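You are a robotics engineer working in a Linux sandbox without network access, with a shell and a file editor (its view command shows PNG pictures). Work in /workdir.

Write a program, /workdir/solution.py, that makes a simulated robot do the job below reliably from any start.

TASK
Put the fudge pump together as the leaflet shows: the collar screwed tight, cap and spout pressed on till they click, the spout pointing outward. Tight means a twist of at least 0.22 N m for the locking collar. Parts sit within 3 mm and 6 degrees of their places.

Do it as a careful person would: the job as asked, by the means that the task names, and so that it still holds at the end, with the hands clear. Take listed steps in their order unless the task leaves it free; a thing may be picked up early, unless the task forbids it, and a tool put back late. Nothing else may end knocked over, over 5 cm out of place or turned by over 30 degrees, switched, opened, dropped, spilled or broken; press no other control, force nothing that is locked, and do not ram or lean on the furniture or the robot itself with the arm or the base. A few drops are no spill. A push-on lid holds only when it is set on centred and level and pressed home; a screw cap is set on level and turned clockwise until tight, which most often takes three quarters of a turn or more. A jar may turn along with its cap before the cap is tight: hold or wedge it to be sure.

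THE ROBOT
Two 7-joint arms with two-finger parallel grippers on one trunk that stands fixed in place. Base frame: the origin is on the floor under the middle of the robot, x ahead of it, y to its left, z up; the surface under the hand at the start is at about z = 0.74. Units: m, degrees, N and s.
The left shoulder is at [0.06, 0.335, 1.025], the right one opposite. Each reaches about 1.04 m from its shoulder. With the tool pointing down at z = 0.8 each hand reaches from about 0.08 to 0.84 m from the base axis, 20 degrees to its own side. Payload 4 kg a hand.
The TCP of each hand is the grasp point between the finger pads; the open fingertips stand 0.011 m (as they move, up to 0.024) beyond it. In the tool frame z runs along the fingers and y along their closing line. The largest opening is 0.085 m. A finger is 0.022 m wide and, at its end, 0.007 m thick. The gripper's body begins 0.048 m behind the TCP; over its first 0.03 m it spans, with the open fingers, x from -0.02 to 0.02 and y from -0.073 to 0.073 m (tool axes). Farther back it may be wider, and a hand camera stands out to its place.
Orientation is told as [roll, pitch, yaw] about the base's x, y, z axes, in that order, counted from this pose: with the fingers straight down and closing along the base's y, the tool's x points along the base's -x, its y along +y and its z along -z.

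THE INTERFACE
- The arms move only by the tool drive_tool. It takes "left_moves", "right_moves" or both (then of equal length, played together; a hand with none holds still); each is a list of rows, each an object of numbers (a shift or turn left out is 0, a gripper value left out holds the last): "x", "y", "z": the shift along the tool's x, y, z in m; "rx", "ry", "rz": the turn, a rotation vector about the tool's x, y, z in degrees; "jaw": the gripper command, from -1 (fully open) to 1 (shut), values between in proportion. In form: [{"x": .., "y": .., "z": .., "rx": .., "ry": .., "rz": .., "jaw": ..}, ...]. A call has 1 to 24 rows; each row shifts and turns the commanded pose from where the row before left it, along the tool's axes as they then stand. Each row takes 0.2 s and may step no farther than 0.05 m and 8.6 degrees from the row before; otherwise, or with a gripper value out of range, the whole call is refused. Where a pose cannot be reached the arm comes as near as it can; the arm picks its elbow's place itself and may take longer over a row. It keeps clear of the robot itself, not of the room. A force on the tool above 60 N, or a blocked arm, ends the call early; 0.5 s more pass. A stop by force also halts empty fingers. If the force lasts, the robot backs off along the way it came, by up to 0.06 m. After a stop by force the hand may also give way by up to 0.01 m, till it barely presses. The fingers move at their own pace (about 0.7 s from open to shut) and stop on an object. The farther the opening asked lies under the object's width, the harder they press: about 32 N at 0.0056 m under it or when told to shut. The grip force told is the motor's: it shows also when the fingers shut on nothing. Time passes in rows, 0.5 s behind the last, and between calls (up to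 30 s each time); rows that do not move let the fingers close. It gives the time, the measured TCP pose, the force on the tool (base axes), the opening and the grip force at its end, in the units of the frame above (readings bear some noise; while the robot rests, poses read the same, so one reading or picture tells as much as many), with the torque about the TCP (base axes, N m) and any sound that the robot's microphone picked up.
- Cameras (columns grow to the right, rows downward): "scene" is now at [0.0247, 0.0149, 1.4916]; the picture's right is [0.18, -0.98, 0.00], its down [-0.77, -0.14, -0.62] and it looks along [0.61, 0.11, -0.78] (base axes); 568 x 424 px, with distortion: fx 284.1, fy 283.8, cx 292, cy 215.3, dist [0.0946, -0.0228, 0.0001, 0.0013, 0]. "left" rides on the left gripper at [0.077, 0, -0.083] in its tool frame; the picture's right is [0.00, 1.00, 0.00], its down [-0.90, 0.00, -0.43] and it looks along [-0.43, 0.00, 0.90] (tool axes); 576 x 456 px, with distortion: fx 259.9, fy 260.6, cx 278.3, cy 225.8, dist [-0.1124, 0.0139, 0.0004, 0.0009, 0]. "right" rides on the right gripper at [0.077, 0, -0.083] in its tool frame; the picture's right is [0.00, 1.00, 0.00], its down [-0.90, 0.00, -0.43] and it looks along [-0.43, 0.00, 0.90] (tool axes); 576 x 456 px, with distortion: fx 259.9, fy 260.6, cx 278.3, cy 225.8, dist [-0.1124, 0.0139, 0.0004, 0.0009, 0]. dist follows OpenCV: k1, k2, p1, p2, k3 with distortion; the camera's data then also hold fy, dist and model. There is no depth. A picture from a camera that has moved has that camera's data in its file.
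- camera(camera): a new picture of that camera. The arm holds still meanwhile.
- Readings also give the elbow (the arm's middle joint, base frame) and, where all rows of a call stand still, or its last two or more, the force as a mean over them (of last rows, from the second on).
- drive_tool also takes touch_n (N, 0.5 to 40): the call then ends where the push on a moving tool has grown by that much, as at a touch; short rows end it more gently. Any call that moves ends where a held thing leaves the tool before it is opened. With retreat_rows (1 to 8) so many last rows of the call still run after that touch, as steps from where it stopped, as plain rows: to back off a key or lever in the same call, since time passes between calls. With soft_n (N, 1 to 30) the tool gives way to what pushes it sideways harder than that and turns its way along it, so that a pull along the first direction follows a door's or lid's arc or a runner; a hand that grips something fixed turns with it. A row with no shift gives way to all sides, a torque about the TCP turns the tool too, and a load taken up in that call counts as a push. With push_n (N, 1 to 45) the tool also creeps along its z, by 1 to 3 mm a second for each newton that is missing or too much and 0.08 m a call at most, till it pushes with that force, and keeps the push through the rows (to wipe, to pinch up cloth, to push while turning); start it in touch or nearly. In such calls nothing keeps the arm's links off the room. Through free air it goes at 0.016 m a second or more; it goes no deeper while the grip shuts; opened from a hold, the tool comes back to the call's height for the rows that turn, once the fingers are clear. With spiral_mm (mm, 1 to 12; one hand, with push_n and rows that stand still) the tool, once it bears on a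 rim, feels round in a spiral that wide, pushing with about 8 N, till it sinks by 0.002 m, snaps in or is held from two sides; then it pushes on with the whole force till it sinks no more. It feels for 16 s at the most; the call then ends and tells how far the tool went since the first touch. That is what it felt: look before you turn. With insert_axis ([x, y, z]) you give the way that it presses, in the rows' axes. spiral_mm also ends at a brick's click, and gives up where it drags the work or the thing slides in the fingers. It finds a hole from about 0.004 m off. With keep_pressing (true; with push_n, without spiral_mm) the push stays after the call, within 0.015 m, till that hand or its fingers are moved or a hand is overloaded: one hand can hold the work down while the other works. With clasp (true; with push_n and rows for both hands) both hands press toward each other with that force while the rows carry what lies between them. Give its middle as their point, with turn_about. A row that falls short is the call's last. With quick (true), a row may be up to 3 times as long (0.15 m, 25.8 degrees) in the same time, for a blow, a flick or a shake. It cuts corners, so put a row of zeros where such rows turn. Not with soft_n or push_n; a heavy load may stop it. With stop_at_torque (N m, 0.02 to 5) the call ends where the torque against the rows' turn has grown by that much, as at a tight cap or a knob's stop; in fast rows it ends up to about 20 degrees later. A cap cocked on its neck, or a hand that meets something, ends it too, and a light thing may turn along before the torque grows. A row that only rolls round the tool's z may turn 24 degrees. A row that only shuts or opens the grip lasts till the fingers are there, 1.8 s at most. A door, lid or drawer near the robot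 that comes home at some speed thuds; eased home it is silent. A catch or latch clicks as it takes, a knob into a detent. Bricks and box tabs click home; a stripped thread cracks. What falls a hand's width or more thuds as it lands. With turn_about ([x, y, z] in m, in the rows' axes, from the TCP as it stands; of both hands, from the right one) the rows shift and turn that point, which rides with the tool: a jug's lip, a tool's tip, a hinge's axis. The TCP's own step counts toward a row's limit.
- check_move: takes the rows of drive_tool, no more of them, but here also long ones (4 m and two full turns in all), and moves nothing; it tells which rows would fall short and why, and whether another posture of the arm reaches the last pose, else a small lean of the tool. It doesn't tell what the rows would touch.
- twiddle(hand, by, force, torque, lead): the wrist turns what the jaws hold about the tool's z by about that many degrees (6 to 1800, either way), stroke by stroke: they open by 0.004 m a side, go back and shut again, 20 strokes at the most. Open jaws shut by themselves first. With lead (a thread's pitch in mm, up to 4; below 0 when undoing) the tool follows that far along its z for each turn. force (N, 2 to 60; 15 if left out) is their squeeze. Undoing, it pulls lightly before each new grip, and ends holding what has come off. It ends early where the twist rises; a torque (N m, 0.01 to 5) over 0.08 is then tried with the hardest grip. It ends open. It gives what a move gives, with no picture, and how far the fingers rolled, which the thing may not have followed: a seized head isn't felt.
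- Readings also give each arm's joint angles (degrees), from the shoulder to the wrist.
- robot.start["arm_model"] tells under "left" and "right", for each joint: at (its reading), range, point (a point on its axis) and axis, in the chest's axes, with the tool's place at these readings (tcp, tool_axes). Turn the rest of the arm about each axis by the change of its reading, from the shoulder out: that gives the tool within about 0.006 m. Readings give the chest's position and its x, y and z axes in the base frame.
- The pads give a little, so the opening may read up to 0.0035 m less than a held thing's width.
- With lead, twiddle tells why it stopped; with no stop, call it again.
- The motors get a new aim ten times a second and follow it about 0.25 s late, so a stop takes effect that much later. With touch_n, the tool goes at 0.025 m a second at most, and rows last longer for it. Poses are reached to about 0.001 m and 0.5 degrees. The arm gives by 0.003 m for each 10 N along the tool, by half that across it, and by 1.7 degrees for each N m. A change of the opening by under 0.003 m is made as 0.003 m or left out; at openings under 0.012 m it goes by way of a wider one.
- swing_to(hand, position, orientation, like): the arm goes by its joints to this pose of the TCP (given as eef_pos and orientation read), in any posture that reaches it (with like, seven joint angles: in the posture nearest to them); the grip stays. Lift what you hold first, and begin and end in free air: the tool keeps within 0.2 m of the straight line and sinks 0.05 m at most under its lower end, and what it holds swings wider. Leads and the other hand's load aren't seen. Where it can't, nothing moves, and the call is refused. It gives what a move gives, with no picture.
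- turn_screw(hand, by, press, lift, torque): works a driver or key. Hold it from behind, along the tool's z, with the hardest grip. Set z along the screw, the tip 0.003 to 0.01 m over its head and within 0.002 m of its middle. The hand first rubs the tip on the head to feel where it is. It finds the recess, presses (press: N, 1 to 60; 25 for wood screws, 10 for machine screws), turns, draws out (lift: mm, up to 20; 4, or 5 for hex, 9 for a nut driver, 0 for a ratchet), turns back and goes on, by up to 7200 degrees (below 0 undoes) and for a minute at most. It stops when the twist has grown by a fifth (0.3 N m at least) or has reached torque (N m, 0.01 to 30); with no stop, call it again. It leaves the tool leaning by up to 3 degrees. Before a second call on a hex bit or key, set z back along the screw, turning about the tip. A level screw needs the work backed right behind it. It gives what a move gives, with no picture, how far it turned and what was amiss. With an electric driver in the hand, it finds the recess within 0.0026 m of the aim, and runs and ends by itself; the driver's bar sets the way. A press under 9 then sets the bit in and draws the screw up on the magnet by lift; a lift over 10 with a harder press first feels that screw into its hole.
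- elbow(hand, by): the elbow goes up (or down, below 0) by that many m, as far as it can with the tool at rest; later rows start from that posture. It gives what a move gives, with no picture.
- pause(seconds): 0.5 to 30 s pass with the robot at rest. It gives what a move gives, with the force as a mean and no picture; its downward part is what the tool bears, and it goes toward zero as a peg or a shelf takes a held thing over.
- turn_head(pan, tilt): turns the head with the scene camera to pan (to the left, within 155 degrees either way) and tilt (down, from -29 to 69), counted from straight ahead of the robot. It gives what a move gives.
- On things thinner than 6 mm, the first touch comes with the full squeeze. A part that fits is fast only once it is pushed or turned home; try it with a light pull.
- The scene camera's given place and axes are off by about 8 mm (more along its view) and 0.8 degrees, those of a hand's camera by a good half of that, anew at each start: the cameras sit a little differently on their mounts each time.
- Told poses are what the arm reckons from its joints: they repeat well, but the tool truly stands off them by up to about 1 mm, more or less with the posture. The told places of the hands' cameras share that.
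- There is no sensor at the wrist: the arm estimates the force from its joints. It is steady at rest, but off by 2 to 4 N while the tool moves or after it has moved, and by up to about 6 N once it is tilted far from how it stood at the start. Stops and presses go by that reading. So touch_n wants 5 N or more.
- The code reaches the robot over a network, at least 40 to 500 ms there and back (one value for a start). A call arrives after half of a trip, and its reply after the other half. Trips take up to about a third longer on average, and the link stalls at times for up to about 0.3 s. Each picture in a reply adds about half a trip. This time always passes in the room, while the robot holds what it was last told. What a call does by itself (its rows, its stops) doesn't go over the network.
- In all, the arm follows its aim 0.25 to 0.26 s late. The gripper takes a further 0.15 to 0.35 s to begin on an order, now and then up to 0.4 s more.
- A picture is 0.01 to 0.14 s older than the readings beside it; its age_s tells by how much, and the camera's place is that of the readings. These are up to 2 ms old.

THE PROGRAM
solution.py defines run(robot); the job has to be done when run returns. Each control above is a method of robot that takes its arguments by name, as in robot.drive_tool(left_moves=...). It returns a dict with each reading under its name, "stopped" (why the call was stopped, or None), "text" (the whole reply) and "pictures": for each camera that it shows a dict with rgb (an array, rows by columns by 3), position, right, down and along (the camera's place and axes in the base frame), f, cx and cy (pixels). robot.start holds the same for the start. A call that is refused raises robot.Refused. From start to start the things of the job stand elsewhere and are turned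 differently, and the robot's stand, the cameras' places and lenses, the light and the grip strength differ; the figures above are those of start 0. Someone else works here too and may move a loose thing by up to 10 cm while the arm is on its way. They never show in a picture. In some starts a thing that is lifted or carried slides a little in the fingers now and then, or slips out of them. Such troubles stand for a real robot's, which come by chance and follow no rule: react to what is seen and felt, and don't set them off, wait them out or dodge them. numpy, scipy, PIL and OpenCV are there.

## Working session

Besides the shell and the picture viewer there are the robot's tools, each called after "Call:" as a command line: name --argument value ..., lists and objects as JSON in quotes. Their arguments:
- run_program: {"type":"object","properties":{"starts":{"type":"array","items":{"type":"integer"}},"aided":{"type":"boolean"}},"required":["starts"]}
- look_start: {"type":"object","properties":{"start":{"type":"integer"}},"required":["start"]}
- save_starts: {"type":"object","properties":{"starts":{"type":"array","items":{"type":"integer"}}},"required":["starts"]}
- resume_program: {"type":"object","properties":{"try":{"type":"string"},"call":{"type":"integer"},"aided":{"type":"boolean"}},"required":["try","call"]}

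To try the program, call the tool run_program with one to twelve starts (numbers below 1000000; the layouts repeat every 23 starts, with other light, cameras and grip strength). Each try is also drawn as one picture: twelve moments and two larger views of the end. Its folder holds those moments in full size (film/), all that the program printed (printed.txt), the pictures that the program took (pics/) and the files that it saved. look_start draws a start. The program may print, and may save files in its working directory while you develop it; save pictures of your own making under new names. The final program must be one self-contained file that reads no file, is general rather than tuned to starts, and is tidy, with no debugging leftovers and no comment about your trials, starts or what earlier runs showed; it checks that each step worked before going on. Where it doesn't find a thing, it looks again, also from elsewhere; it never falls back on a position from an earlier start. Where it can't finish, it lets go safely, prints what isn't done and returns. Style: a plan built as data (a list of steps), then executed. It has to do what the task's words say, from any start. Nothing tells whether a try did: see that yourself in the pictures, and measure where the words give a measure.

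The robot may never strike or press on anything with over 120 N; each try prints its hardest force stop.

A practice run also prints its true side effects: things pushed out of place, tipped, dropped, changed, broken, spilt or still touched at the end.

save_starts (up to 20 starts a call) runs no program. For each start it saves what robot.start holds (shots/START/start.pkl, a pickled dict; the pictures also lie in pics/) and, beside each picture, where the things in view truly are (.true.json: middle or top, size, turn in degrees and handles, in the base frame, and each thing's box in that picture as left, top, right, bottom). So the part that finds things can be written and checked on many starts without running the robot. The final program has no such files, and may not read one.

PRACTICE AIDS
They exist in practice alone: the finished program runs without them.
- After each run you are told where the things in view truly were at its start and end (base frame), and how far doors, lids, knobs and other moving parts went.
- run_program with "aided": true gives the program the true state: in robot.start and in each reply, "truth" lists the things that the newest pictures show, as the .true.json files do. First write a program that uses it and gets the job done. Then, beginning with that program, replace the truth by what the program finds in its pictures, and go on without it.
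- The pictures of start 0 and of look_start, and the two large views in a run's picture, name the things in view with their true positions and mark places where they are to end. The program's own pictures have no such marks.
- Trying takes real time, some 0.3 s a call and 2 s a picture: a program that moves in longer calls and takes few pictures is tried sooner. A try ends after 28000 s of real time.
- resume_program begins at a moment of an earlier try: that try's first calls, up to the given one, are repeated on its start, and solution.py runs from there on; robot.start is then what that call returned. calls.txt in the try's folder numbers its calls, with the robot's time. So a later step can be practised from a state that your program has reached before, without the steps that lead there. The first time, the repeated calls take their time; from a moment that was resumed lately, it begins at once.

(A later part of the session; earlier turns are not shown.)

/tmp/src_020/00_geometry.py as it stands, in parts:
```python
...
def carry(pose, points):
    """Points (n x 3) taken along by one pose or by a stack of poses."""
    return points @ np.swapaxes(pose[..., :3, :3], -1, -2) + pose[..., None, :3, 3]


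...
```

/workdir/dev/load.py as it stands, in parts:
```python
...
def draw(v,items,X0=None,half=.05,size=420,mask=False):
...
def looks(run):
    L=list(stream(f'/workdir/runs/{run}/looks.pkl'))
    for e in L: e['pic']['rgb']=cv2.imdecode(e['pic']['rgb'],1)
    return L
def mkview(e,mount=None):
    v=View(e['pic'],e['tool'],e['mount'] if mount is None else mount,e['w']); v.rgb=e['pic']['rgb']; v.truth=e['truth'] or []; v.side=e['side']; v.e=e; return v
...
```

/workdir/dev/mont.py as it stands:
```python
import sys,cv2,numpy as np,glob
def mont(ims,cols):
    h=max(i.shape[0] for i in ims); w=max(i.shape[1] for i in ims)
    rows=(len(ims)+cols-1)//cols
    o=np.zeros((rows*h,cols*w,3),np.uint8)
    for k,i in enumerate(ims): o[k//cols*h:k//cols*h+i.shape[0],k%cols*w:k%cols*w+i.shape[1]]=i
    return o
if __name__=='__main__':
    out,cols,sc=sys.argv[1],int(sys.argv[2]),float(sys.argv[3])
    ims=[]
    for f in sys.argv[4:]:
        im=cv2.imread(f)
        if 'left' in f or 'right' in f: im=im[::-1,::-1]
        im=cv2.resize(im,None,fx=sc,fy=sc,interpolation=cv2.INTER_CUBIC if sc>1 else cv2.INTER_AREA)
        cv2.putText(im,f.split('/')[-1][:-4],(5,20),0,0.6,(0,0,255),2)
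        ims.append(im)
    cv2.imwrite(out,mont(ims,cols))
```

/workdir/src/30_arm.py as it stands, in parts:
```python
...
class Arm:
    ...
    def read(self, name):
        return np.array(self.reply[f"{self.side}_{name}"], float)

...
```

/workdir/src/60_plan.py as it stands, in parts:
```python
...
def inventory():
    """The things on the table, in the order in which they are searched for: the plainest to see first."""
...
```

Call:
run_program --starts '[23,27,30,35,39,42,44,45]' --aided true

```text
start 23: the program ran to its end; ended at 1916 s after 1164 calls; force stops 0; side effects: none; picture: runs/021_start23/film.png
truly, at the start (base frame, m): large valve ball middle [0.769, -0.34, 0.749], turned -157.0 degrees; pump spring middle [0.778, 0.07, 0.765], turned -88.0 degrees; pump plunger middle [0.555, 0.042, 0.799], turned 102.0 degrees; pump cover middle [0.551, 0.448, 0.76], turned 18.0 degrees; portion ring middle [0.509, -0.173, 0.747], turned 51.0 degrees; portion ring middle [0.579, -0.16, 0.755], turned 176.0 degrees; small valve ball middle [0.756, -0.17, 0.747], turned -149.0 degrees; locking collar middle [0.771, -0.016, 0.757], turned -35.0 degrees; plunger cap middle [0.63, -0.081, 0.764], turned -57.0 degrees; pump spout middle [0.761, -0.219, 0.751], turned 149.0 degrees; pump body middle [0.65, 0.088, 0.798], turned -90.0 degrees; large drying board middle [0.599, 0.349, 0.751], turned -107.0 degrees; small drying board middle [0.65, -0.145, 0.772], turned -90.0 degrees
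truly, at the end (base frame, m): pump cover middle [0.655, 0.093, 0.849], turned -93.0 degrees; portion ring middle [0.655, 0.099, 0.885], turned -90.0 degrees; locking collar middle [0.656, 0.099, 0.861], turned -47.0 degrees; plunger cap middle [0.656, 0.099, 0.932], turned -164.0 degrees; pump spout middle [0.652, 0.03, 0.879], turned -93.0 degrees; large drying board middle [0.599, 0.349, 0.751], turned -107.0 degrees
put the plunger in: the plunger stopped 42.0 mm short of its seat
put the plunger in: the plunger stopped 40.6 mm short of its seat
The pump is put together.

start 27: the program ran to its end; ended at 1955 s after 1186 calls; force stops 1, the hardest at 60 N; side effects: none; picture: runs/021_start27/film.png
truly, at the start (base frame, m): large valve ball middle [0.476, -0.07, 0.749], turned -161.0 degrees; pump spring middle [0.536, 0.136, 0.756], turned 164.0 degrees; pump plunger middle [0.47, 0.259, 0.807], turned -121.0 degrees; pump cover middle [0.572, 0.446, 0.758], turned 115.0 degrees; portion ring middle [0.519, 0.046, 0.747], turned 64.0 degrees; portion ring middle [0.447, 0.018, 0.747], turned 86.0 degrees; small valve ball middle [0.709, -0.239, 0.755], turned 106.0 degrees; locking collar middle [0.797, -0.18, 0.757], turned 17.0 degrees; plunger cap middle [0.754, -0.033, 0.757], turned 30.0 degrees; pump spout middle [0.755, -0.31, 0.756], turned -160.0 degrees; large drying board middle [0.565, 0.304, 0.751], turned -105.0 degrees; small drying board middle [0.65, -0.195, 0.772], turned -90.0 degrees; pump body middle [0.65, 0.038, 0.798], turned -90.0 degrees
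truly, at the end (base frame, m): pump cover middle [0.654, 0.043, 0.849], turned -94.0 degrees; portion ring middle [0.655, 0.05, 0.885], turned 44.0 degrees; portion ring middle [0.655, 0.05, 0.899], turned -12.0 degrees; small valve ball middle [0.652, 0.004, 0.841], turned 39.0 degrees; locking collar middle [0.655, 0.05, 0.861], turned 93.0 degrees; plunger cap middle [0.654, 0.05, 0.932], turned -40.0 degrees; pump spout middle [0.65, -0.02, 0.879], turned -94.0 degrees; large drying board middle [0.565, 0.304, 0.751], turned -105.0 degrees
put the plunger in: the plunger stopped 42.7 mm short of its seat
put the plunger in: the plunger stopped 42.0 mm short of its seat
screw the collar on tight: something has been moved
The pump is put together.

start 30: the program ran to its end; ended at 1655 s after 1075 calls; force stops 0; side effects: none; picture: runs/021_start30/film.png
truly, at the start (base frame, m): large valve ball middle [0.577, 0.116, 0.749], turned -134.0 degrees; pump spring middle [0.595, 0.05, 0.765], turned -42.0 degrees; pump plunger middle [0.569, 0.29, 0.799], turned -130.0 degrees; pump cover middle [0.784, 0.396, 0.762], turned -89.0 degrees; portion ring middle [0.548, -0.111, 0.747], turned -110.0 degrees; portion ring middle [0.572, -0.062, 0.747], turned -19.0 degrees; small valve ball middle [0.742, -0.167, 0.755], turned -116.0 degrees; locking collar middle [0.802, -0.028, 0.761], turned -150.0 degrees; plunger cap middle [0.586, -0.244, 0.757], turned -52.0 degrees; pump spout middle [0.783, -0.28, 0.755], turned -83.0 degrees; small drying board middle [0.722, -0.153, 0.772], turned -92.0 degrees; pump body middle [0.7, 0.088, 0.798], turned -90.0 degrees
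truly, at the end (base frame, m): pump cover middle [0.703, 0.094, 0.849], turned -92.0 degrees; portion ring middle [0.703, 0.101, 0.899], turned -74.0 degrees; portion ring middle [0.703, 0.101, 0.885], turned 17.0 degrees; locking collar middle [0.703, 0.101, 0.861], turned 131.0 degrees; plunger cap middle [0.703, 0.101, 0.932], turned -100.0 degrees; pump spout middle [0.702, 0.031, 0.879], turned -92.0 degrees
put the plunger in: the arm was stopped on its way
press the spout on, pointing outward: swing_to was refused: it found no way there; nothing moved
The pump is put together.

start 35: the program ran to its end; ended at 1909 s after 1179 calls; force stops 0; side effects: none; picture: runs/021_start35/film.png
truly, at the start (base frame, m): large valve ball middle [0.495, 0.003, 0.749], turned -13.0 degrees; pump spring middle [0.753, -0.073, 0.765], turned 79.0 degrees; pump plunger middle [0.768, 0.179, 0.752], turned -85.0 degrees; pump cover middle [0.65, 0.309, 0.762], turned -72.0 degrees; portion ring middle [0.466, -0.199, 0.747], turned 127.0 degrees; portion ring middle [0.497, -0.277, 0.747], turned -68.0 degrees; small valve ball middle [0.587, -0.405, 0.747], turned -132.0 degrees; locking collar middle [0.52, -0.068, 0.757], turned 60.0 degrees; plunger cap middle [0.645, -0.407, 0.757], turned -97.0 degrees; pump spout middle [0.674, -0.274, 0.762], turned -26.0 degrees; large drying board middle [0.59, 0.228, 0.751], turned -90.0 degrees; pump body middle [0.65, -0.012, 0.798], turned -90.0 degrees; small drying board middle [0.65, -0.245, 0.772], turned -90.0 degrees; fudge pump leaflet middle [0.913, -0.028, 0.873], turned -98.0 degrees
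truly, at the end (base frame, m): pump plunger middle [0.653, 0.007, 0.871], turned -60.0 degrees; pump cover middle [0.653, 0.001, 0.849], turned -98.0 degrees; portion ring middle [0.653, 0.007, 0.899], turned -59.0 degrees; small valve ball middle [0.647, -0.039, 0.841], turned 134.0 degrees; locking collar middle [0.653, 0.007, 0.861], turned -21.0 degrees; plunger cap middle [0.653, 0.007, 0.932], turned -125.0 degrees; pump spout middle [0.643, -0.062, 0.879], turned -99.0 degrees; large drying board middle [0.59, 0.228, 0.751], turned -90.0 degrees
put the spring in: the spring stopped 14.8 mm short of its seat
put the spring in: the spring stopped 24.4 mm short of its seat
put the plunger in: swing_to was refused: it found no way there; nothing moved
put the plunger in: swing_to was refused: it found no way there; nothing moved
The pump is put together.

start 39: the program ran to its end; ended at 634 s after 393 calls; force stops 0; side effects: none; picture: runs/021_start39/film.png
truly, at the start (base frame, m): large valve ball middle [0.669, -0.247, 0.757], turned 136.0 degrees; pump spring middle [0.801, 0.211, 0.756], turned 57.0 degrees; pump plunger middle [0.461, 0.197, 0.799], turned -130.0 degrees; pump cover middle [0.726, 0.407, 0.763], turned -9.0 degrees; portion ring middle [0.646, -0.129, 0.755], turned -119.0 degrees; portion ring middle [0.605, -0.312, 0.752], turned 121.0 degrees; small valve ball middle [0.618, -0.361, 0.747], turned 28.0 degrees; locking collar middle [0.717, -0.374, 0.757], turned -170.0 degrees; plunger cap middle [0.813, -0.237, 0.757], turned 121.0 degrees; pump spout middle [0.511, -0.107, 0.751], turned -92.0 degrees; pump body middle [0.65, 0.038, 0.798], turned -90.0 degrees; small drying board middle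 [0.65, -0.195, 0.772], turned -90.0 degrees
truly, at the end (base frame, m): pump plunger middle [0.445, 0.077, 0.752], turned -124.0 degrees; pump cover middle [0.726, 0.407, 0.763], turned -9.0 degrees; portion ring middle [0.646, -0.129, 0.755], turned -119.0 degrees; portion ring middle [0.605, -0.312, 0.752], turned 121.0 degrees; small valve ball middle [0.65, 0.004, 0.841], turned -47.0 degrees; locking collar middle [0.717, -0.374, 0.757], turned -170.0 degrees; plunger cap middle [0.813, -0.237, 0.757], turned 121.0 degrees; pump spout middle [0.511, -0.107, 0.751], turned -92.0 degrees
put the plunger in: the plunger stopped 40.8 mm short of its seat
put the plunger in: the plunger stopped 40.4 mm short of its seat
put the plunger in: the arm was stopped on its way
take the hands away: the plunger has slipped out of the fingers
Not done: put the plunger in; make room round the pump; put the cover on; screw the collar on tight; put the first ring on; put the second ring on; press the cap on; press the spout on, pointing outward

start 42: the program ran to its end; ended at 583 s after 369 calls; force stops 0; side effects: none; picture: runs/021_start42/film.png
truly, at the start (base frame, m): large valve ball middle [0.747, 0.111, 0.749], turned -143.0 degrees; pump spring middle [0.755, 0.197, 0.765], turned -119.0 degrees; pump plunger middle [0.526, 0.162, 0.799], turned -114.0 degrees; pump cover middle [0.579, 0.365, 0.761], turned 0.0 degrees; portion ring middle [0.481, -0.252, 0.747], turned 15.0 degrees; portion ring middle [0.806, -0.169, 0.747], turned -54.0 degrees; small valve ball middle [0.535, -0.011, 0.747], turned -146.0 degrees; locking collar middle [0.752, 0.037, 0.757], turned 11.0 degrees; plunger cap middle [0.446, 0.048, 0.757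], turned 125.0 degrees; pump spout middle [0.669, -0.36, 0.751], turned -138.0 degrees; large drying board middle [0.65, 0.285, 0.751], turned -90.0 degrees; pump body middle [0.65, 0.038, 0.798], turned -90.0 degrees; small drying board middle [0.65, -0.195, 0.772], turned -90.0 degrees
truly, at the end (base frame, m): pump spring middle [0.65, 0.05, 0.787], turned -145.0 degrees; pump plunger middle [0.531, -0.064, 0.752], turned -178.0 degrees; pump cover middle [0.579, 0.365, 0.761], turned 0.0 degrees; portion ring middle [0.481, -0.252, 0.747], turned 15.0 degrees; small valve ball middle [0.65, 0.004, 0.841], turned 151.0 degrees; locking collar middle [0.752, 0.037, 0.757], turned 11.0 degrees; plunger cap middle [0.446, 0.048, 0.757], turned 125.0 degrees; pump spout middle [0.669, -0.36, 0.751], turned -138.0 degrees; large drying board middle [0.65, 0.285, 0.751], turned -90.0 degrees
put the plunger in: the plunger stopped 41.7 mm short of its seat
put the plunger in: the plunger stopped 41.1 mm short of its seat
put the plunger in: the hand was stopped on its way
take the hands away: the plunger has slipped out of the fingers
Not done: put the plunger in; make room round the pump; put the cover on; screw the collar on tight; put the first ring on; put the second ring on; press the cap on; press the spout on, pointing outward

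start 44: the program ran to its end; ended at 2061 s after 1094 calls; force stops 0; side effects: none; picture: runs/021_start44/film.png
truly, at the start (base frame, m): large valve ball middle [0.635, -0.094, 0.757], turned 155.0 degrees; pump spring middle [0.408, 0.294, 0.765], turned 51.0 degrees; pump plunger middle [0.55, 0.133, 0.799], turned 115.0 degrees; pump cover middle [0.725, 0.547, 0.761], turned -140.0 degrees; portion ring middle [0.755, -0.154, 0.747], turned -36.0 degrees; portion ring middle [0.62, 0.05, 0.755], turned 1.0 degrees; small valve ball middle [0.633, 0.09, 0.747], turned 100.0 degrees; locking collar middle [0.48, -0.233, 0.757], turned -156.0 degrees; plunger cap middle [0.848, -0.065, 0.757], turned -99.0 degrees; pump spout middle [0.734, -0.042, 0.755], turned 79.0 degrees; pump body middle [0.65, 0.188, 0.798], turned -90.0 degrees; large drying board middle [0.677, 0.44, 0.751], turned -87.0 degrees; small drying board middle [0.628, -0.05, 0.772], turned -90.0 degrees
truly, at the end (base frame, m): pump cover middle [0.653, 0.193, 0.849], turned -91.0 degrees; portion ring middle [0.654, 0.2, 0.885], turned -119.0 degrees; portion ring middle [0.654, 0.2, 0.899], turned 56.0 degrees; locking collar middle [0.653, 0.2, 0.861], turned -137.0 degrees; plunger cap middle [0.653, 0.2, 0.932], turned -169.0 degrees; pump spout middle [0.652, 0.13, 0.879], turned -91.0 degrees; large drying board middle [0.677, 0.44, 0.751], turned -87.0 degrees
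The pump is put together.

start 45: the program ran to its end; ended at 966 s after 592 calls; force stops 0; side effects: none; picture: runs/021_start45/film.png
truly, at the start (base frame, m): large valve ball middle [0.585, 0.094, 0.749], turned 9.0 degrees; pump spring middle [0.464, -0.006, 0.765], turned -109.0 degrees; pump plunger middle [0.493, 0.103, 0.799], turned -162.0 degrees; pump cover middle [0.644, 0.353, 0.761], turned -106.0 degrees; portion ring middle [0.493, -0.147, 0.747], turned 172.0 degrees; portion ring middle [0.68, -0.191, 0.755], turned -109.0 degrees; small valve ball middle [0.58, -0.392, 0.747], turned -87.0 degrees; locking collar middle [0.697, -0.357, 0.762], turned 139.0 degrees; plunger cap middle [0.504, -0.07, 0.757], turned -116.0 degrees; pump spout middle [0.779, -0.034, 0.751], turned -121.0 degrees; pump body middle [0.65, -0.012, 0.798], turned -90.0 degrees; large drying board middle [0.697, 0.252, 0.751], turned -84.0 degrees; small drying board middle [0.684, -0.227, 0.772], turned -92.0 degrees
truly, at the end (base frame, m): pump cover middle [0.654, 0.035, 0.823], turned 74.0 degrees; portion ring middle [0.493, -0.147, 0.747], turned 172.0 degrees; portion ring middle [0.68, -0.191, 0.755], turned -109.0 degrees; locking collar middle [0.697, -0.357, 0.762], turned 139.0 degrees; plunger cap middle [0.504, -0.07, 0.757], turned -116.0 degrees; pump spout middle [0.461, 0.021, 0.751], turned 89.0 degrees
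put the cover on: the cover is not seen in its place
put the cover on: the cover is not to be seen
put the cover on: the cover is not to be seen
Not done: put the cover on; screw the collar on tight; put the first ring on; put the second ring on; press the cap on; press the spout on, pointing outward
```

```bash
cd /workdir; cat > dev/tr.sh <<'E'
#!/bin/bash
# tr.sh run step [width]: the trace of one step
awk -v p="== $2" 'index($0,"== ")==1{on=index($0,p)==1} on' /workdir/runs/$1/trace.txt | sed -E 's/ +/ /g; s/\[ /[/g; s/ \]/]/g; s/ Mz [-0-9.]+//' | cut -c1-${3:-150}
E
chmod +x dev/tr.sh; dev/tr.sh 021_start39 "put the plunger" | tail -n +8 | grep -v picture
```

```text
 searched plunger 3v 0.04 score 0.71 err [-0.5 -0.2 -0.] tilt 0.0/0 0.3s
 searched plunger 3v 0.28 score 0.71 err [-0.5 -0.2 -0.] tilt 0.0/0 0.5s
 refit plunger err [-0.4 -0. -0.1] tilt 0.0/0 
 picking plunger aside=False right cost 0.8 swivel 0 w 11.5 lean 35 bearing 139 1.7s
 260 t414 l swing [409.2 352.4 1014.1] F [-0.9 1.7 0.4] w 85.3 [8 -1 14 115 -3 54 17]
 261 t417 l swing [360. 469.6 1020.2] F [-0.4 1.4 0.7] w 85.3 [-25 -1 5 114 -6 59 33]
 263 t421 r swing [572.8 -203.6 1001.8] F [-2.2 0.2 -0.4] w 28.0 [5 31 2 75 -19 74 70]
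 264 t424 r swing [489.5 172.1 906.9] F [-0.3 1. -0.4] w 28.0 [34 63 0 37 -34 90 108]
 265 t425 r swing [490.4 171.6 886.1] F [0.5 2.3 1.1] w 28.0 [34 64 0 39 -34 88 110]
 267 t427 r drive 1 jaw [490.4 171.6 886.1] F [0.5 2.3 1.] w 23.9 
 refit plunger err [-0.4 0.1 -0.1] tilt 0.0/0 
 271 t431 r drive 2 [476.6 182.7 861.5] F [-0.6 0.4 0.9] w 23.9 
 273 t434 r drive 6 {'touch_n': 8} [466.6 192.8 841.3] F [0.9 1.2 1.3] w 23.9 
 275 t437 r drive 1 jaw [466.3 192.2 839.8] F [-0.8 0. -1.4] w 12.0 
 277 t439 r drive 4 [467. 192.1 871.3] F [-1.4 2.7 -1.4] w 12.0 
 279 t442 r swing [466.9 191.9 983.4] F [-1.4 1.6 -1.9] w 12.0 [36 60 -2 30 -32 97 100]
 280 t445 r swing [557.2 133.5 983.6] F [-0.7 2.1 -2.9] w 12.0 [29 45 -2 60 -31 65 76]
 281 t447 r swing [606.8 -6.2 982.2] F [-2.1 1.2 -0.2] w 12.0 [22 29 0 91 -32 33 53]
 282 t448 r swing [607.1 -5.3 969.7] F [-1.4 0.5 -0.4] w 12.0 [22 30 -1 92 -32 31 54]
 sight_load plunger err [-0.8 0.9 -1.2] tilt 0.8/0 like 0.20 held [-50.1 0. 87.1] 34.2 
 refit body err [-0.7 1. 0.] tilt 0.0/0 yaw -0.4 
 286 t453 r drive 4 [645. 44.7 965.2] F [-0.9 -2.2 -1.] w 12.0 
 sight_load plunger err [2.8 4.2 -1.] tilt 5.0/1 like 0.44 held [-42.3 0.1 93.] 29.2 
 290 t456 r drive 1 [644.3 44.2 962.1] F [-0.2 -1.3 0.9] w 12.0 
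 292 t458 r drive 1 [644.6 44.3 960.8] F [0.1 -1.9 0.8] w 12.0 
 294 t461 r drive 18 {'touch_n': 7} [644.4 44.9 955.2] F [0.3 0.2 1.5] w 12.0 stopped in row 6 (right): TOUCH 
 above 41.4 
 296 t480 r drive 2 {'push_n': 8, 'spiral_mm': 3, 'T': [(-170.0, 0.757), (-90.0, 0.798)]} [645.3 45.4 954.6] F [-0.6 1.7 6.] w 11.6 
 above 40.8 
 298 t482 r drive 1 [644.8 44.3 954.7] F [-0.4 0.7 3.] w 11.6 
 above 0.1 
 SETBACK the plunger stopped 40.8 mm short of its seat
 301 t486 r drive 3 [644.8 41.8 981.2] F [-1.3 -1.4 -1.2] w 11.6 
 303 t489 r swing [622. -13.4 983.4] F [-2.2 -0.2 -2.6] w 11.6 [18 35 -1 76 -26 51 61]
 304 t490 r swing [622.5 -13.3 971.6] F [-2.2 -1.1 -0.7] w 11.6 [18 36 -2 78 -27 49 62]
 sight_load plunger err [2. 7.2 -2.8] tilt 1.5/7 like 0.21 held [-39.3 -0.8 94.6] 27.6 
 refit body err [-0.6 0.3 -0.] tilt 0.0/0 yaw -0.1 
 308 t494 r drive 4 [645.9 42.2 966.9] F [-1.1 -1.6 -2.1] w 11.6 
 310 t496 r drive 1 [647.1 42. 966.6] F [-1.2 -1.6 -1.3] w 11.6 
 312 t498 r drive 1 [645.9 41.7 967.7] F [-1.4 -1.3 -0.7] w 11.6 
 314 t500 r drive 1 [645.8 41.6 967.2] F [-0.2 -1.9 0.5] w 11.6 
 sight_load plunger err [2.5 7.8 -2.8] tilt 1.0/8 like 0.49 held [-38. -0.8 95.4] 26.8 
 318 t504 r drive 1 [646.3 41.7 961.8] F [-0.6 0.5 -1.5] w 11.6 
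 320 t507 r drive 18 {'touch_n': 7} [646. 41.8 955.4] F [-0.5 0.8 -0.9] w 11.6 stopped in row 6 (right): TOUCH 
 above 41.2 
 322 t526 r drive 2 {'push_n': 8, 'spiral_mm': 3, 'T': [(-170.0, 0.757), (-90.0, 0.798)]} [647.2 42.4 954.6] F [-1.8 2.8 8.3] w 11.6 
 above 40.4 
 324 t528 r drive 1 [647. 40.7 955.] F [0. 2.6 0.5] w 11.6 
 SETBACK the plunger stopped 40.4 mm short of its seat
 327 t532 r drive 4 [646.9 39.2 983.3] F [-3.2 -1.2 -2.7] w 11.6 
 329 t536 r swing [507.8 -50.1 984.6] F [-1.2 2.3 -3.4] w 11.6 [16 27 -2 90 -29 58 87]
 330 t537 r swing [507.6 -49.3 881.5] F [-0.4 -0.4 -0.6] w 11.6 [17 34 0 98 -37 45 99]
 sight_load plunger err [-0.4 -0.2 -2.9] tilt 7.4/8 like 0.17 held [-51.8 -0.6 87.7] 34.2 
 334 t541 r drive 4 [507.2 12.9 881.5] F [-0.9 0.2 -1.4] w 11.6 
 336 t546 r drive 15 {'touch_n': 7} [507.4 13.6 838.4] F [0. 1.2 0.9] w 11.6 
 338 t549 r drive 1 jaw [507.2 13.6 838.4] F [-0.1 1.3 1.1] w 23.7 
 340 t552 r drive 5 [507.5 -12.5 876.] F [2.2 0.3 -2.] w 23.7 
 342 t554 r swing [507.2 -12.2 937.4] F [-0.5 0.1 -1.] w 23.7 [14 32 -6 96 -41 49 98]
 343 t560 r swing [465.7 -12.5 937.2] F [-1.8 -1.1 -1.] w 23.7 [38 24 1 99 -1 42 2]
 344 t561 r swing [465.4 -12.6 895.1] F [-1.6 1.4 0.1] w 23.7 [38 28 0 103 -1 35 2]
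 346 t564 r drive 1 jaw [465.4 -12.5 895.2] F [-1.6 1.5 0.1] w 85.3 
 350 t569 r swing [540.7 -42.6 1010.] F [-3.3 -1. -1.6] w 85.3 [29 26 0 82 -3 58 10]
 354 t574 r swing [452.6 67. 970.1] F [0.1 1.1 -0.5] w 85.3 [25 31 -34 86 25 54 -27]
 searched plunger 3v 0.04 score 0.68 err [-0.7 0.3 -0.] tilt 0.0/0 0.3s
 searched plunger 3v 0.28 score 0.68 err [-0.8 0.2 -0.] tilt 0.0/0 0.6s
 refit plunger err [-0.6 0.2 -0.] tilt 0.0/0 
 picking plunger aside=False left cost 0.9 swivel 0 w 11.5 lean 35 bearing -128 1.8s
 358 t582 r swing [495.1 -262.1 997.7] F [-2.4 0.2 -2.] w 85.3 [-3 15 -17 100 10 56 3]
 359 t585 r swing [359.4 -468.3 1020.2] F [-1.9 1.8 0.4] w 85.3 [-31 -1 -1 114 -6 59 32]
 361 t589 l swing [506.5 297.1 977.7] F [0.6 1.4 1.3] w 85.3 [-6 24 1 91 -18 69 78]
 362 t592 l swing [531.8 50.9 896.5] F [-1.4 1.4 1.1] w 85.3 [14 50 1 68 -32 80 126]
 363 t593 l swing [532. 51. 885.9] F [-1.5 2.5 3.6] w 85.3 [12 50 -2 69 -31 79 125]
 365 t596 l drive 1 jaw [532. 51. 885.8] F [-1.8 2.5 3.5] w 23.2 
 refit plunger err [-0.6 0.1 -0.] tilt 0.0/0 
 369 t600 l drive 2 [520. 36.8 862.] F [-2.3 1.4 2.7] w 23.2 
 371 t602 l drive 1 [521.5 37.5 860.9] F [-1.4 1.8 4.1] w 23.2 
 373 t604 l drive 1 [520.1 37.2 862.] F [-1. 1.7 3.1] w 23.2 
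 375 t607 l drive 1 [521.1 37.3 860.8] F [-2.4 1. 1.9] w 23.2 
 377 t610 l drive 5 {'touch_n': 8} [512. 26.8 841.2] F [-1.4 1.7 2.5] w 23.2 
 379 t612 l drive 1 [511.8 25.3 840.5] F [-1.9 1.4 3.4] w 23.2 
 381 t614 l drive 1 jaw [511.9 25.3 840.7] F [-1.6 1.4 3.4] w 12.0 
 383 t617 l drive 4 [512.2 26. 870.6] F [-1.9 2.3 1.2] w 12.0 
 385 t620 l swing [512.1 25.5 981.8] F [-0.2 1.8 3.3] w 0.0 stopped (left): the held thing left the tool thud [14 43 -4 65 -29 86 116]
 SETBACK the arm was stopped on its way
```

```bash
cd /workdir; cat > dev/c6.py <<'E'
exec(open('/workdir/dev/load.py').read())
# c6.py part half run:n,n ...
inv={t.name:t for t in inventory()}; name=sys.argv[1]; half=float(sys.argv[2]); ims=[]
for a in sys.argv[3:]:
    run=a.split(':')[0]; es=[e for e in looks(run) if e['load']==name]
    for k in map(int,a.split(':')[1].split(',')):
        e=es[k]; v=mkview(e); p=e['tool']@e['held']; sh=inv[name].shape
        c=carry(p,np.array([inv[name].pivot]))[0]
        ims.append(np.vstack([draw(v,[],c,half,330),draw(v,[(sh,p)],c,half,330,True)]))
cv2.imwrite('/workdir/pics/c6.png',np.hstack(ims))
E
python dev/c6.py plunger .05 021_start39:0,1 021_start42:1 021_start23:1 021_start44:1; for s in 23 27 30 35 42 44 45; do echo $s; dev/tr.sh 021_start$s "put the plunger" | grep -E "sight_load|SETBACK|stopped \(|REFUS|thud|picking"; done
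```

```text
23
 picking plunger aside=False right cost 0.8 swivel 0 w 11.5 lean 35 bearing 130 2.3s
 sight_load plunger err [0.1 0.2 -0.2] tilt 0.5/0 like 0.23 held [-51.3 -0. 87.2] 34.7 
 sight_load plunger err [2.2 3.4 -0.9] tilt 4.6/1 like 0.40 held [-44.1 0.1 93.1] 30.0 
 SETBACK the plunger stopped 42.0 mm short of its seat
 sight_load plunger err [0.5 -1. -1.2] tilt 3.0/4 like 0.25 held [-51.3 0.1 89.] 33.2 
 sight_load plunger err [0.4 4.1 -2.4] tilt 4.2/1 like 0.40 held [-44.1 0.2 94.1] 29.3 
 SETBACK the plunger stopped 40.6 mm short of its seat
 sight_load plunger err [0.3 -0.5 -3.1] tilt 2.4/3 like 0.25 held [-49.6 0.1 91.4] 31.7 
 picking plunger aside=False left cost 1.1 swivel 0 w 11.5 lean 35 bearing 90 1.9s
 sight_load plunger err [1. -2.3 -1.4] tilt 2.2/0 like 0.25 held [-51.9 0.1 88.2] 33.0 
 sight_load plunger err [0.3 -1.5 -0.8] tilt 1.6/2 like 0.36 held [-54. 0.1 86.8] 34.3 
27
 picking plunger aside=False right cost 0.8 swivel 0 w 11.5 lean 35 bearing 133 1.8s
 sight_load plunger err [0.8 -0.4 -0.1] tilt 0.2/0 like 0.27 held [-50.8 -0. 87.7] 34.6 
 sight_load plunger err [2. 2.5 -0.2] tilt 4.7/1 like 0.41 held [-43.3 -0.1 92.9] 29.6 
 SETBACK the plunger stopped 42.7 mm short of its seat
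 sight_load plunger err [-0.1 -0.4 -1.] tilt 5.1/5 like 0.25 held [-51. -0.1 88.1] 34.6 
 sight_load plunger err [1.1 2.9 -0.8] tilt 5.1/0 like 0.34 held [-44. -0.1 92.9] 29.8 
 SETBACK the plunger stopped 42.0 mm short of its seat
 sight_load plunger err [-0.3 -0.6 -1.3] tilt 3.9/4 like 0.25 held [-50.3 -0.2 89.5] 33.7 
 picking plunger aside=False right cost 1.0 swivel 0 w 11.5 lean 35 bearing 137 1.8s
 sight_load plunger err [-0.1 -0.4 0.3] tilt 0.4/0 like 0.29 held [-52.2 0. 87.2] 34.7 
 sight_load plunger err [0.3 -0.5 -0.2] tilt 0.2/0 like 0.28 held [-52.4 0. 87.1] 34.7 
30
 picking plunger aside=False left cost 0.8 swivel 0 w 11.5 lean 35 bearing 41 2.1s
 270 t430 l swing [566.3 234.2 1008.1] F [1.1 -0.7 0.7] w 0.0 stopped (left): the held thing left the tool thud [18 17 2 99 14 45 -36]
 SETBACK the arm was stopped on its way
 picking plunger aside=False right cost 7.3 swivel -35 w 11.5 lean 75 bearing -156 0.2s
 sight_load plunger err [0.6 0.1 -0.] tilt 0.6/0 like 0.29 held [-83.7 0. 42.7] 74.6 
 sight_load plunger err [0.5 -0.3 0.5] tilt 0.2/1 like 0.28 held [-83.8 0. 42.8] 74.3 
35
 picking plunger aside=False left cost 7.4 swivel 0 w 11.5 lean 105 bearing -1 0.6s
 SETBACK swing_to was refused: it found no way there; nothing moved
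 REFUSED swing_to was refused: it found no way there; nothing moved
 SETBACK swing_to was refused: it found no way there; nothing moved
 REFUSED swing_to was refused: it found no way there; nothing moved
 sight_load plunger err [-0.8 0.3 0.3] tilt 95.5/96 like 0.25 held [-104.3 -0. -6.8] 104.6 
 picking plunger aside=False right cost 8.5 swivel -35 w 11.5 lean 90 bearing -154 0.5s
 sight_load plunger err [0.3 1.8 -0.3] tilt 1.3/0 like 0.27 held [-86.4 -0. 22.4] 88.7 
 sight_load plunger err [0.1 1.8 -0.1] tilt 0.6/2 like 0.26 held [-86.3 -0.1 23.6] 88.0 
42
 picking plunger aside=False right cost 0.8 swivel 0 w 11.5 lean 35 bearing 130 1.7s
 sight_load plunger err [0.1 -0.3 0.2] tilt 0.2/0 like 0.22 held [-51.7 0. 87.3] 35.0 
 sight_load plunger err [2.3 3.4 -1.3] tilt 4.7/0 like 0.44 held [-44.6 0.1 93.3] 30.3 
 SETBACK the plunger stopped 41.7 mm short of its seat
 sight_load plunger err [-0.5 -0.7 -0.9] tilt 3.0/3 like 0.26 held [-50.5 0.3 89.5] 33.3 
 sight_load plunger err [3.6 2.3 -1.3] tilt 5.1/0 like 0.47 held [-41.9 0.4 95.3] 28.0 
 SETBACK the plunger stopped 41.1 mm short of its seat
 sight_load plunger err [-0.1 -1.1 -2.4] tilt 6.9/7 like 0.21 held [-53. 0.4 88.8] 34.9 
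 SETBACK the hand was stopped on its way
44
 picking plunger aside=False left cost 0.8 swivel 0 w 11.5 lean 35 bearing 67 2.1s
 sight_load plunger err [-0.5 -0.1 -0.3] tilt 0.1/0 like 0.31 held [-51.6 -0. 87.3] 34.7 
 sight_load plunger err [0. 0.1 -0.] tilt 0.3/0 like 0.36 held [-51.6 0. 87.2] 34.7 
45
 picking plunger aside=False right cost 0.8 swivel 0 w 11.5 lean 35 bearing 130 1.6s
 sight_load plunger err [-0.1 0.1 -0.5] tilt 0.2/0 like 0.34 held [-51.2 0. 87.3] 34.7 
 sight_load plunger err [0.2 -0.5 0.4] tilt 0.2/0 like 0.42 held [-51.2 -0. 87.2] 34.7 
```

View /workdir/pics/c6.png

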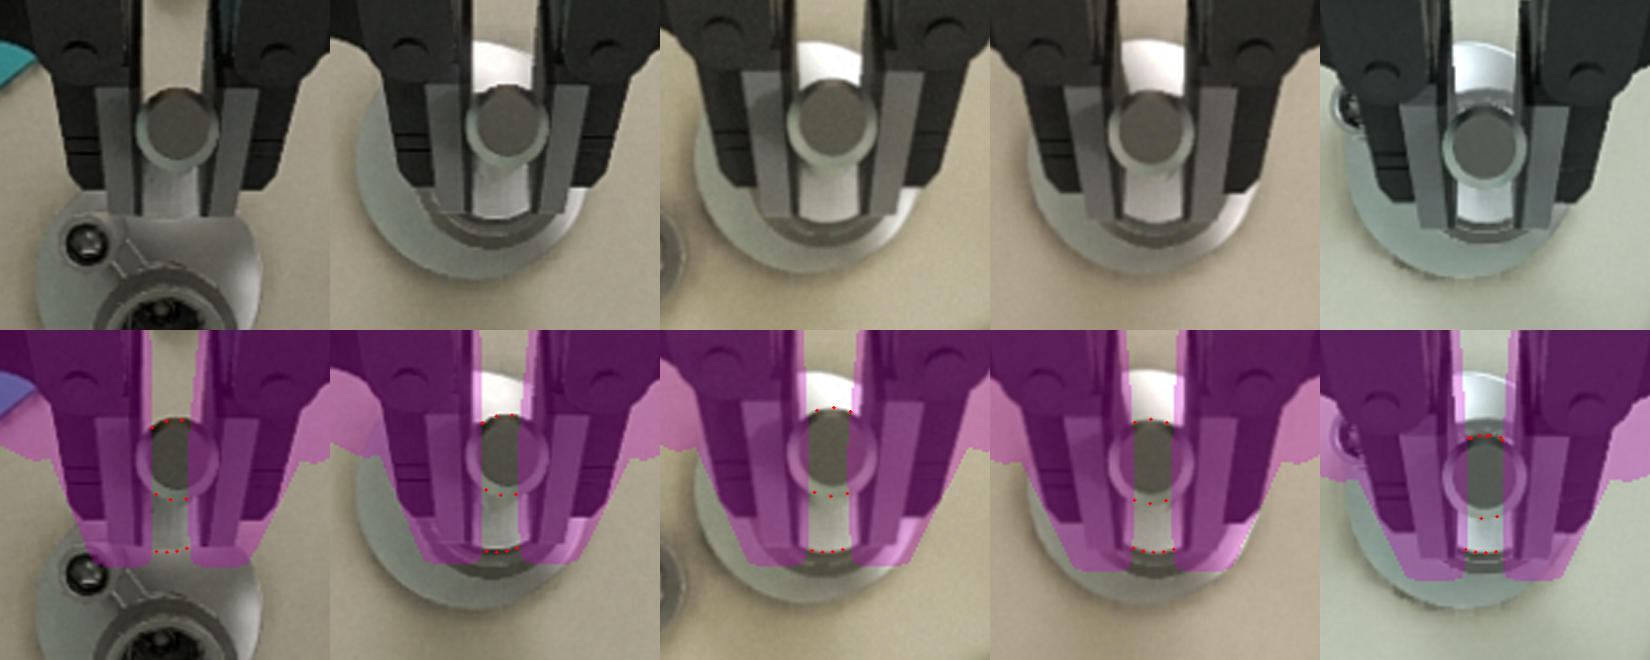

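```bash
cd /workdir; for s in 23 27 30 35 39 42 44 45; do echo $s; dev/tr.sh 021_start$s "put the spring" | grep -E "sight_load|SETBACK|stopped|REFUS|thud|picking|above|refit spring" | cut -c1-120; done; python dev/c6.py spring .05 021_start35:0,1,3 021_start27:1 021_start44:1
```

```text
23
 refit spring err [-0.1 3.1 3.3] tilt 11.1/0 
 picking spring aside=False right cost 1.2 swivel 0 w 33.1 lean 35 bearing 77 2.4s
 refit spring err [-0.3 3.2 3.3] tilt 12.1/0 
 sight_load spring err [1.3 1.4 1.5] tilt 10.3/12 like 0.65 held [-31.3 0. 46.3] 45.5 
 sight_load spring err [0.6 1.2 2.3] tilt 1.5/2 like 0.62 held [-30.8 0. 47.2] 43.8 
 250 t411 r drive 10 {'touch_n': 7} [645.5 90.2 912.4] F [-0.3 -0.7 2.5] w 32.5 stopped in row 5 (right): TOUCH 
 above 26.0 
 252 t426 r drive 2 {'push_n': 8, 'spiral_mm': 3, 'T': [(-35.0, 0.757), (-90.0, 0.798)]} [646.6 90.6 879.6] F [-0.3 -1.1
 above -6.7 
27
 refit spring err [1.1 -1.6 0.2] tilt 89.6/90 
 picking spring aside=False left cost 1.9 swivel 0 w 33.1 lean 45 bearing 74 0.6s
 refit spring err [1.2 -1.5 0.8] tilt 90.6/90 
 sight_load spring err [-0. -0.4 1.2] tilt 0.7/1 like 0.67 held [-32.5 0. 43.5] 44.6 
 sight_load spring err [0.6 -0.2 1.9] tilt 1.7/0 like 0.67 held [-32.4 -0. 43.3] 46.1 
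 above 0.4 
 above 0.4 
30
 refit spring err [1.1 -0. -0.] tilt 0.0/0 
 picking spring aside=False left cost 1.2 swivel 0 w 33.1 lean 35 bearing 24 1.7s
 refit spring err [1. -0. -0.] tilt 0.0/0 
 sight_load spring err [-1. -1.7 -0.8] tilt 1.4/0 like 0.67 held [-29.1 0.1 47.4] 36.5 
 sight_load spring err [-0.8 -1.5 -1.] tilt 0.2/2 like 0.66 held [-29. 0.1 47.4] 36.7 
 223 t353 l drive 10 {'touch_n': 7} [695.8 95.8 909.3] F [-1.8 -0.9 -0.2] w 33.3 stopped in row 6 (left): TOUCH 
 above 23.2 
 225 t361 l drive 2 {'push_n': 8, 'spiral_mm': 3, 'T': [(-150.0, 0.761), (-90.0, 0.798)]} [694.1 94.2 881.1] F [-0.5 -0.
 above -5.2 
35
 refit spring err [1.9 -0.5 0.1] tilt 0.0/0 
 picking spring aside=False right cost 1.2 swivel 0 w 33.1 lean 35 bearing 51 2.5s
 refit spring err [2.1 0.2 0.1] tilt 0.0/0 
 sight_load spring err [-0.2 1.3 -0.2] tilt 1.7/0 like 0.60 held [-25.1 0. 49.2] 33.2 
 sight_load spring err [0.2 1.6 -0.4] tilt 1.5/2 like 0.57 held [-24.5 -0. 49.7] 31.7 
 229 t373 r drive 10 {'touch_n': 7} [649.5 -5.3 909.9] F [-1.2 -1.2 2.7] w 33.7 stopped in row 6 (right): TOUCH 
 above 23.9 
 231 t392 r drive 2 {'push_n': 8, 'spiral_mm': 3, 'T': [(60.0, 0.757), (-90.0, 0.798)]} [651.4 3.3 900.8] F [0. -1.5 2.5
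 above 14.8 
 SETBACK the spring stopped 14.8 mm short of its seat
 sight_load spring err [-0.3 0.8 -0.6] tilt 8.9/15 like 0.64 held [-29.5 0. 45.6] 40.5 
 sight_load spring err [0.3 2.5 -1.] tilt 4.2/6 like 0.66 held [-29.6 0.2 45.1] 44.6 
 253 t418 r drive 10 {'touch_n': 7} [651.7 -10.4 907.6] F [0.7 -0.7 2.8] w 33.3 stopped in row 5 (right): TOUCH 
 above 23.8 
 above 24.4 
 SETBACK the spring stopped 24.4 mm short of its seat
 sight_load spring err [0.9 0.3 -1.] tilt 4.5/2 like 0.63 held [-32.5 0.2 42.1] 49.2 
 above 0.0 
 refit spring err [-1.1 2. -0.] tilt 0.0/0 
 picking spring aside=False right cost 1.7 swivel 0 w 33.1 lean 35 bearing 97 1.6s
 refit spring err [-1.2 2. -0.1] tilt 0.0/0 
 sight_load spring err [1.7 -0.8 0.2] tilt 1.4/0 like 0.60 held [-27.9 -0. 52.7] 33.4 
 sight_load spring err [1.6 -1.3 0.8] tilt 1.9/1 like 0.58 held [-26.6 0. 53.2] 31.5 
 329 t544 r drive 10 {'touch_n': 7} [647. 3.4 914.9] F [-1.3 -0.5 2.2] w 32.6 stopped in row 5 (right): TOUCH 
 above 24.7 
 331 t559 r drive 2 {'push_n': 8, 'spiral_mm': 3, 'T': [(60.0, 0.757), (-91.0, 0.798)]} [648. 2.1 881.3] F [0. 0.8 0.3] 
 above -8.8 
39
 refit spring err [-3. 3.4 1.6] tilt 91.4/90 
 picking spring aside=False left cost 4.3 swivel 0 w 33.1 lean 45 bearing -28 0.7s
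 refit spring err [-3. 3.5 2.2] tilt 91.8/90 
 sight_load spring err [-1.2 1.3 4.9] tilt 1.3/177 like 0.60 held [-26. -0. 50.3] 43.4 
 sight_load spring err [-0.5 0.7 5.1] tilt 0.5/177 like 0.66 held [-26. -0.1 50.] 43.8 
 232 t366 l drive 10 {'touch_n': 7} [653.6 66. 913.6] F [-1.8 2.6 0.6] w 32.8 stopped in row 3 (left): TOUCH 
 above 29.0 
 234 t374 l drive 2 {'push_n': 8, 'spiral_mm': 3, 'T': [(-170.0, 0.757), (-90.0, 0.798)]} [652.8 64.8 880.6] F [-0.7 0.9
 above -4.4 
42
 refit spring err [1.2 5.2 5.4] tilt 10.8/0 
 picking spring aside=False right cost 1.2 swivel 0 w 33.1 lean 35 bearing 73 2.2s
 refit spring err [1.5 5.5 6.1] tilt 10.9/0 
 sight_load spring err [0.1 -0.2 6.3] tilt 15.0/11 like 0.66 held [-35.7 0.1 39.5] 49.8 
 sight_load spring err [-1.6 -2.5 6.] tilt 0.3/4 like 0.63 held [-36.1 0.1 39.] 50.1 
 245 t371 r drive 11 {'touch_n': 7} [645.5 44. 913.8] F [-0.6 2.3 4.7] w 32.8 stopped in row 3 (right): TOUCH 
 above 30.4 
 247 t383 r drive 2 {'push_n': 8, 'spiral_mm': 3, 'T': [(11.0, 0.757), (-90.0, 0.798)]} [645.9 41.9 879.7] F [-1.2 0.9 0
 above -4.0 
44
 refit spring err [-0.5 -1. -0.1] tilt 0.0/0 
 picking spring aside=False right cost 1.2 swivel 0 w 33.1 lean 35 bearing 141 1.5s
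 refit spring err [-0.7 -1.2 -0.2] tilt 0.0/0 
 sight_load spring err [0.8 1.9 0.2] tilt 3.8/0 like 0.64 held [-23.5 -0. 51.7] 31.1 
 sight_load spring err [0.6 1.6 0.1] tilt 0.3/4 like 0.68 held [-22.9 -0. 51.8] 31.0 
 232 t439 r drive 10 {'touch_n': 7} [647. 194.7 910.6] F [0.6 2.2 0.6] w 33.7 stopped in row 5 (right): TOUCH 
 above 23.5 
 234 t450 r drive 2 {'push_n': 8, 'spiral_mm': 3, 'T': [(-156.0, 0.757), (-90.0, 0.798)]} [646.4 196.8 881.6] F [-0.1 1.
 above -5.5 
45
 refit spring err [0.1 0.4 0.] tilt 0.0/0 
 picking spring aside=False right cost 1.2 swivel 0 w 33.1 lean 35 bearing 149 1.3s
 refit spring err [-0. 0.3 0.] tilt 0.0/0 
 sight_load spring err [-1.6 1.8 0.5] tilt 5.5/0 like 0.61 held [-30.5 -0.1 45.5] 40.7 
 sight_load spring err [-3.2 4.1 -0.7] tilt 6.0/6 like 0.64 held [-30.5 -0.1 46.] 34.6 
 232 t389 r drive 10 {'touch_n': 7} [648.7 0.9 911.2] F [2.1 -0.8 2.1] w 32.8 stopped in row 5 (right): TOUCH 
 above 25.1 
 234 t401 r drive 2 {'push_n': 8, 'spiral_mm': 3, 'T': [(139.0, 0.762), (-90.0, 0.798)]} [644.8 5.4 881.3] F [2.4 -2.6 1
 above -4.8 
```

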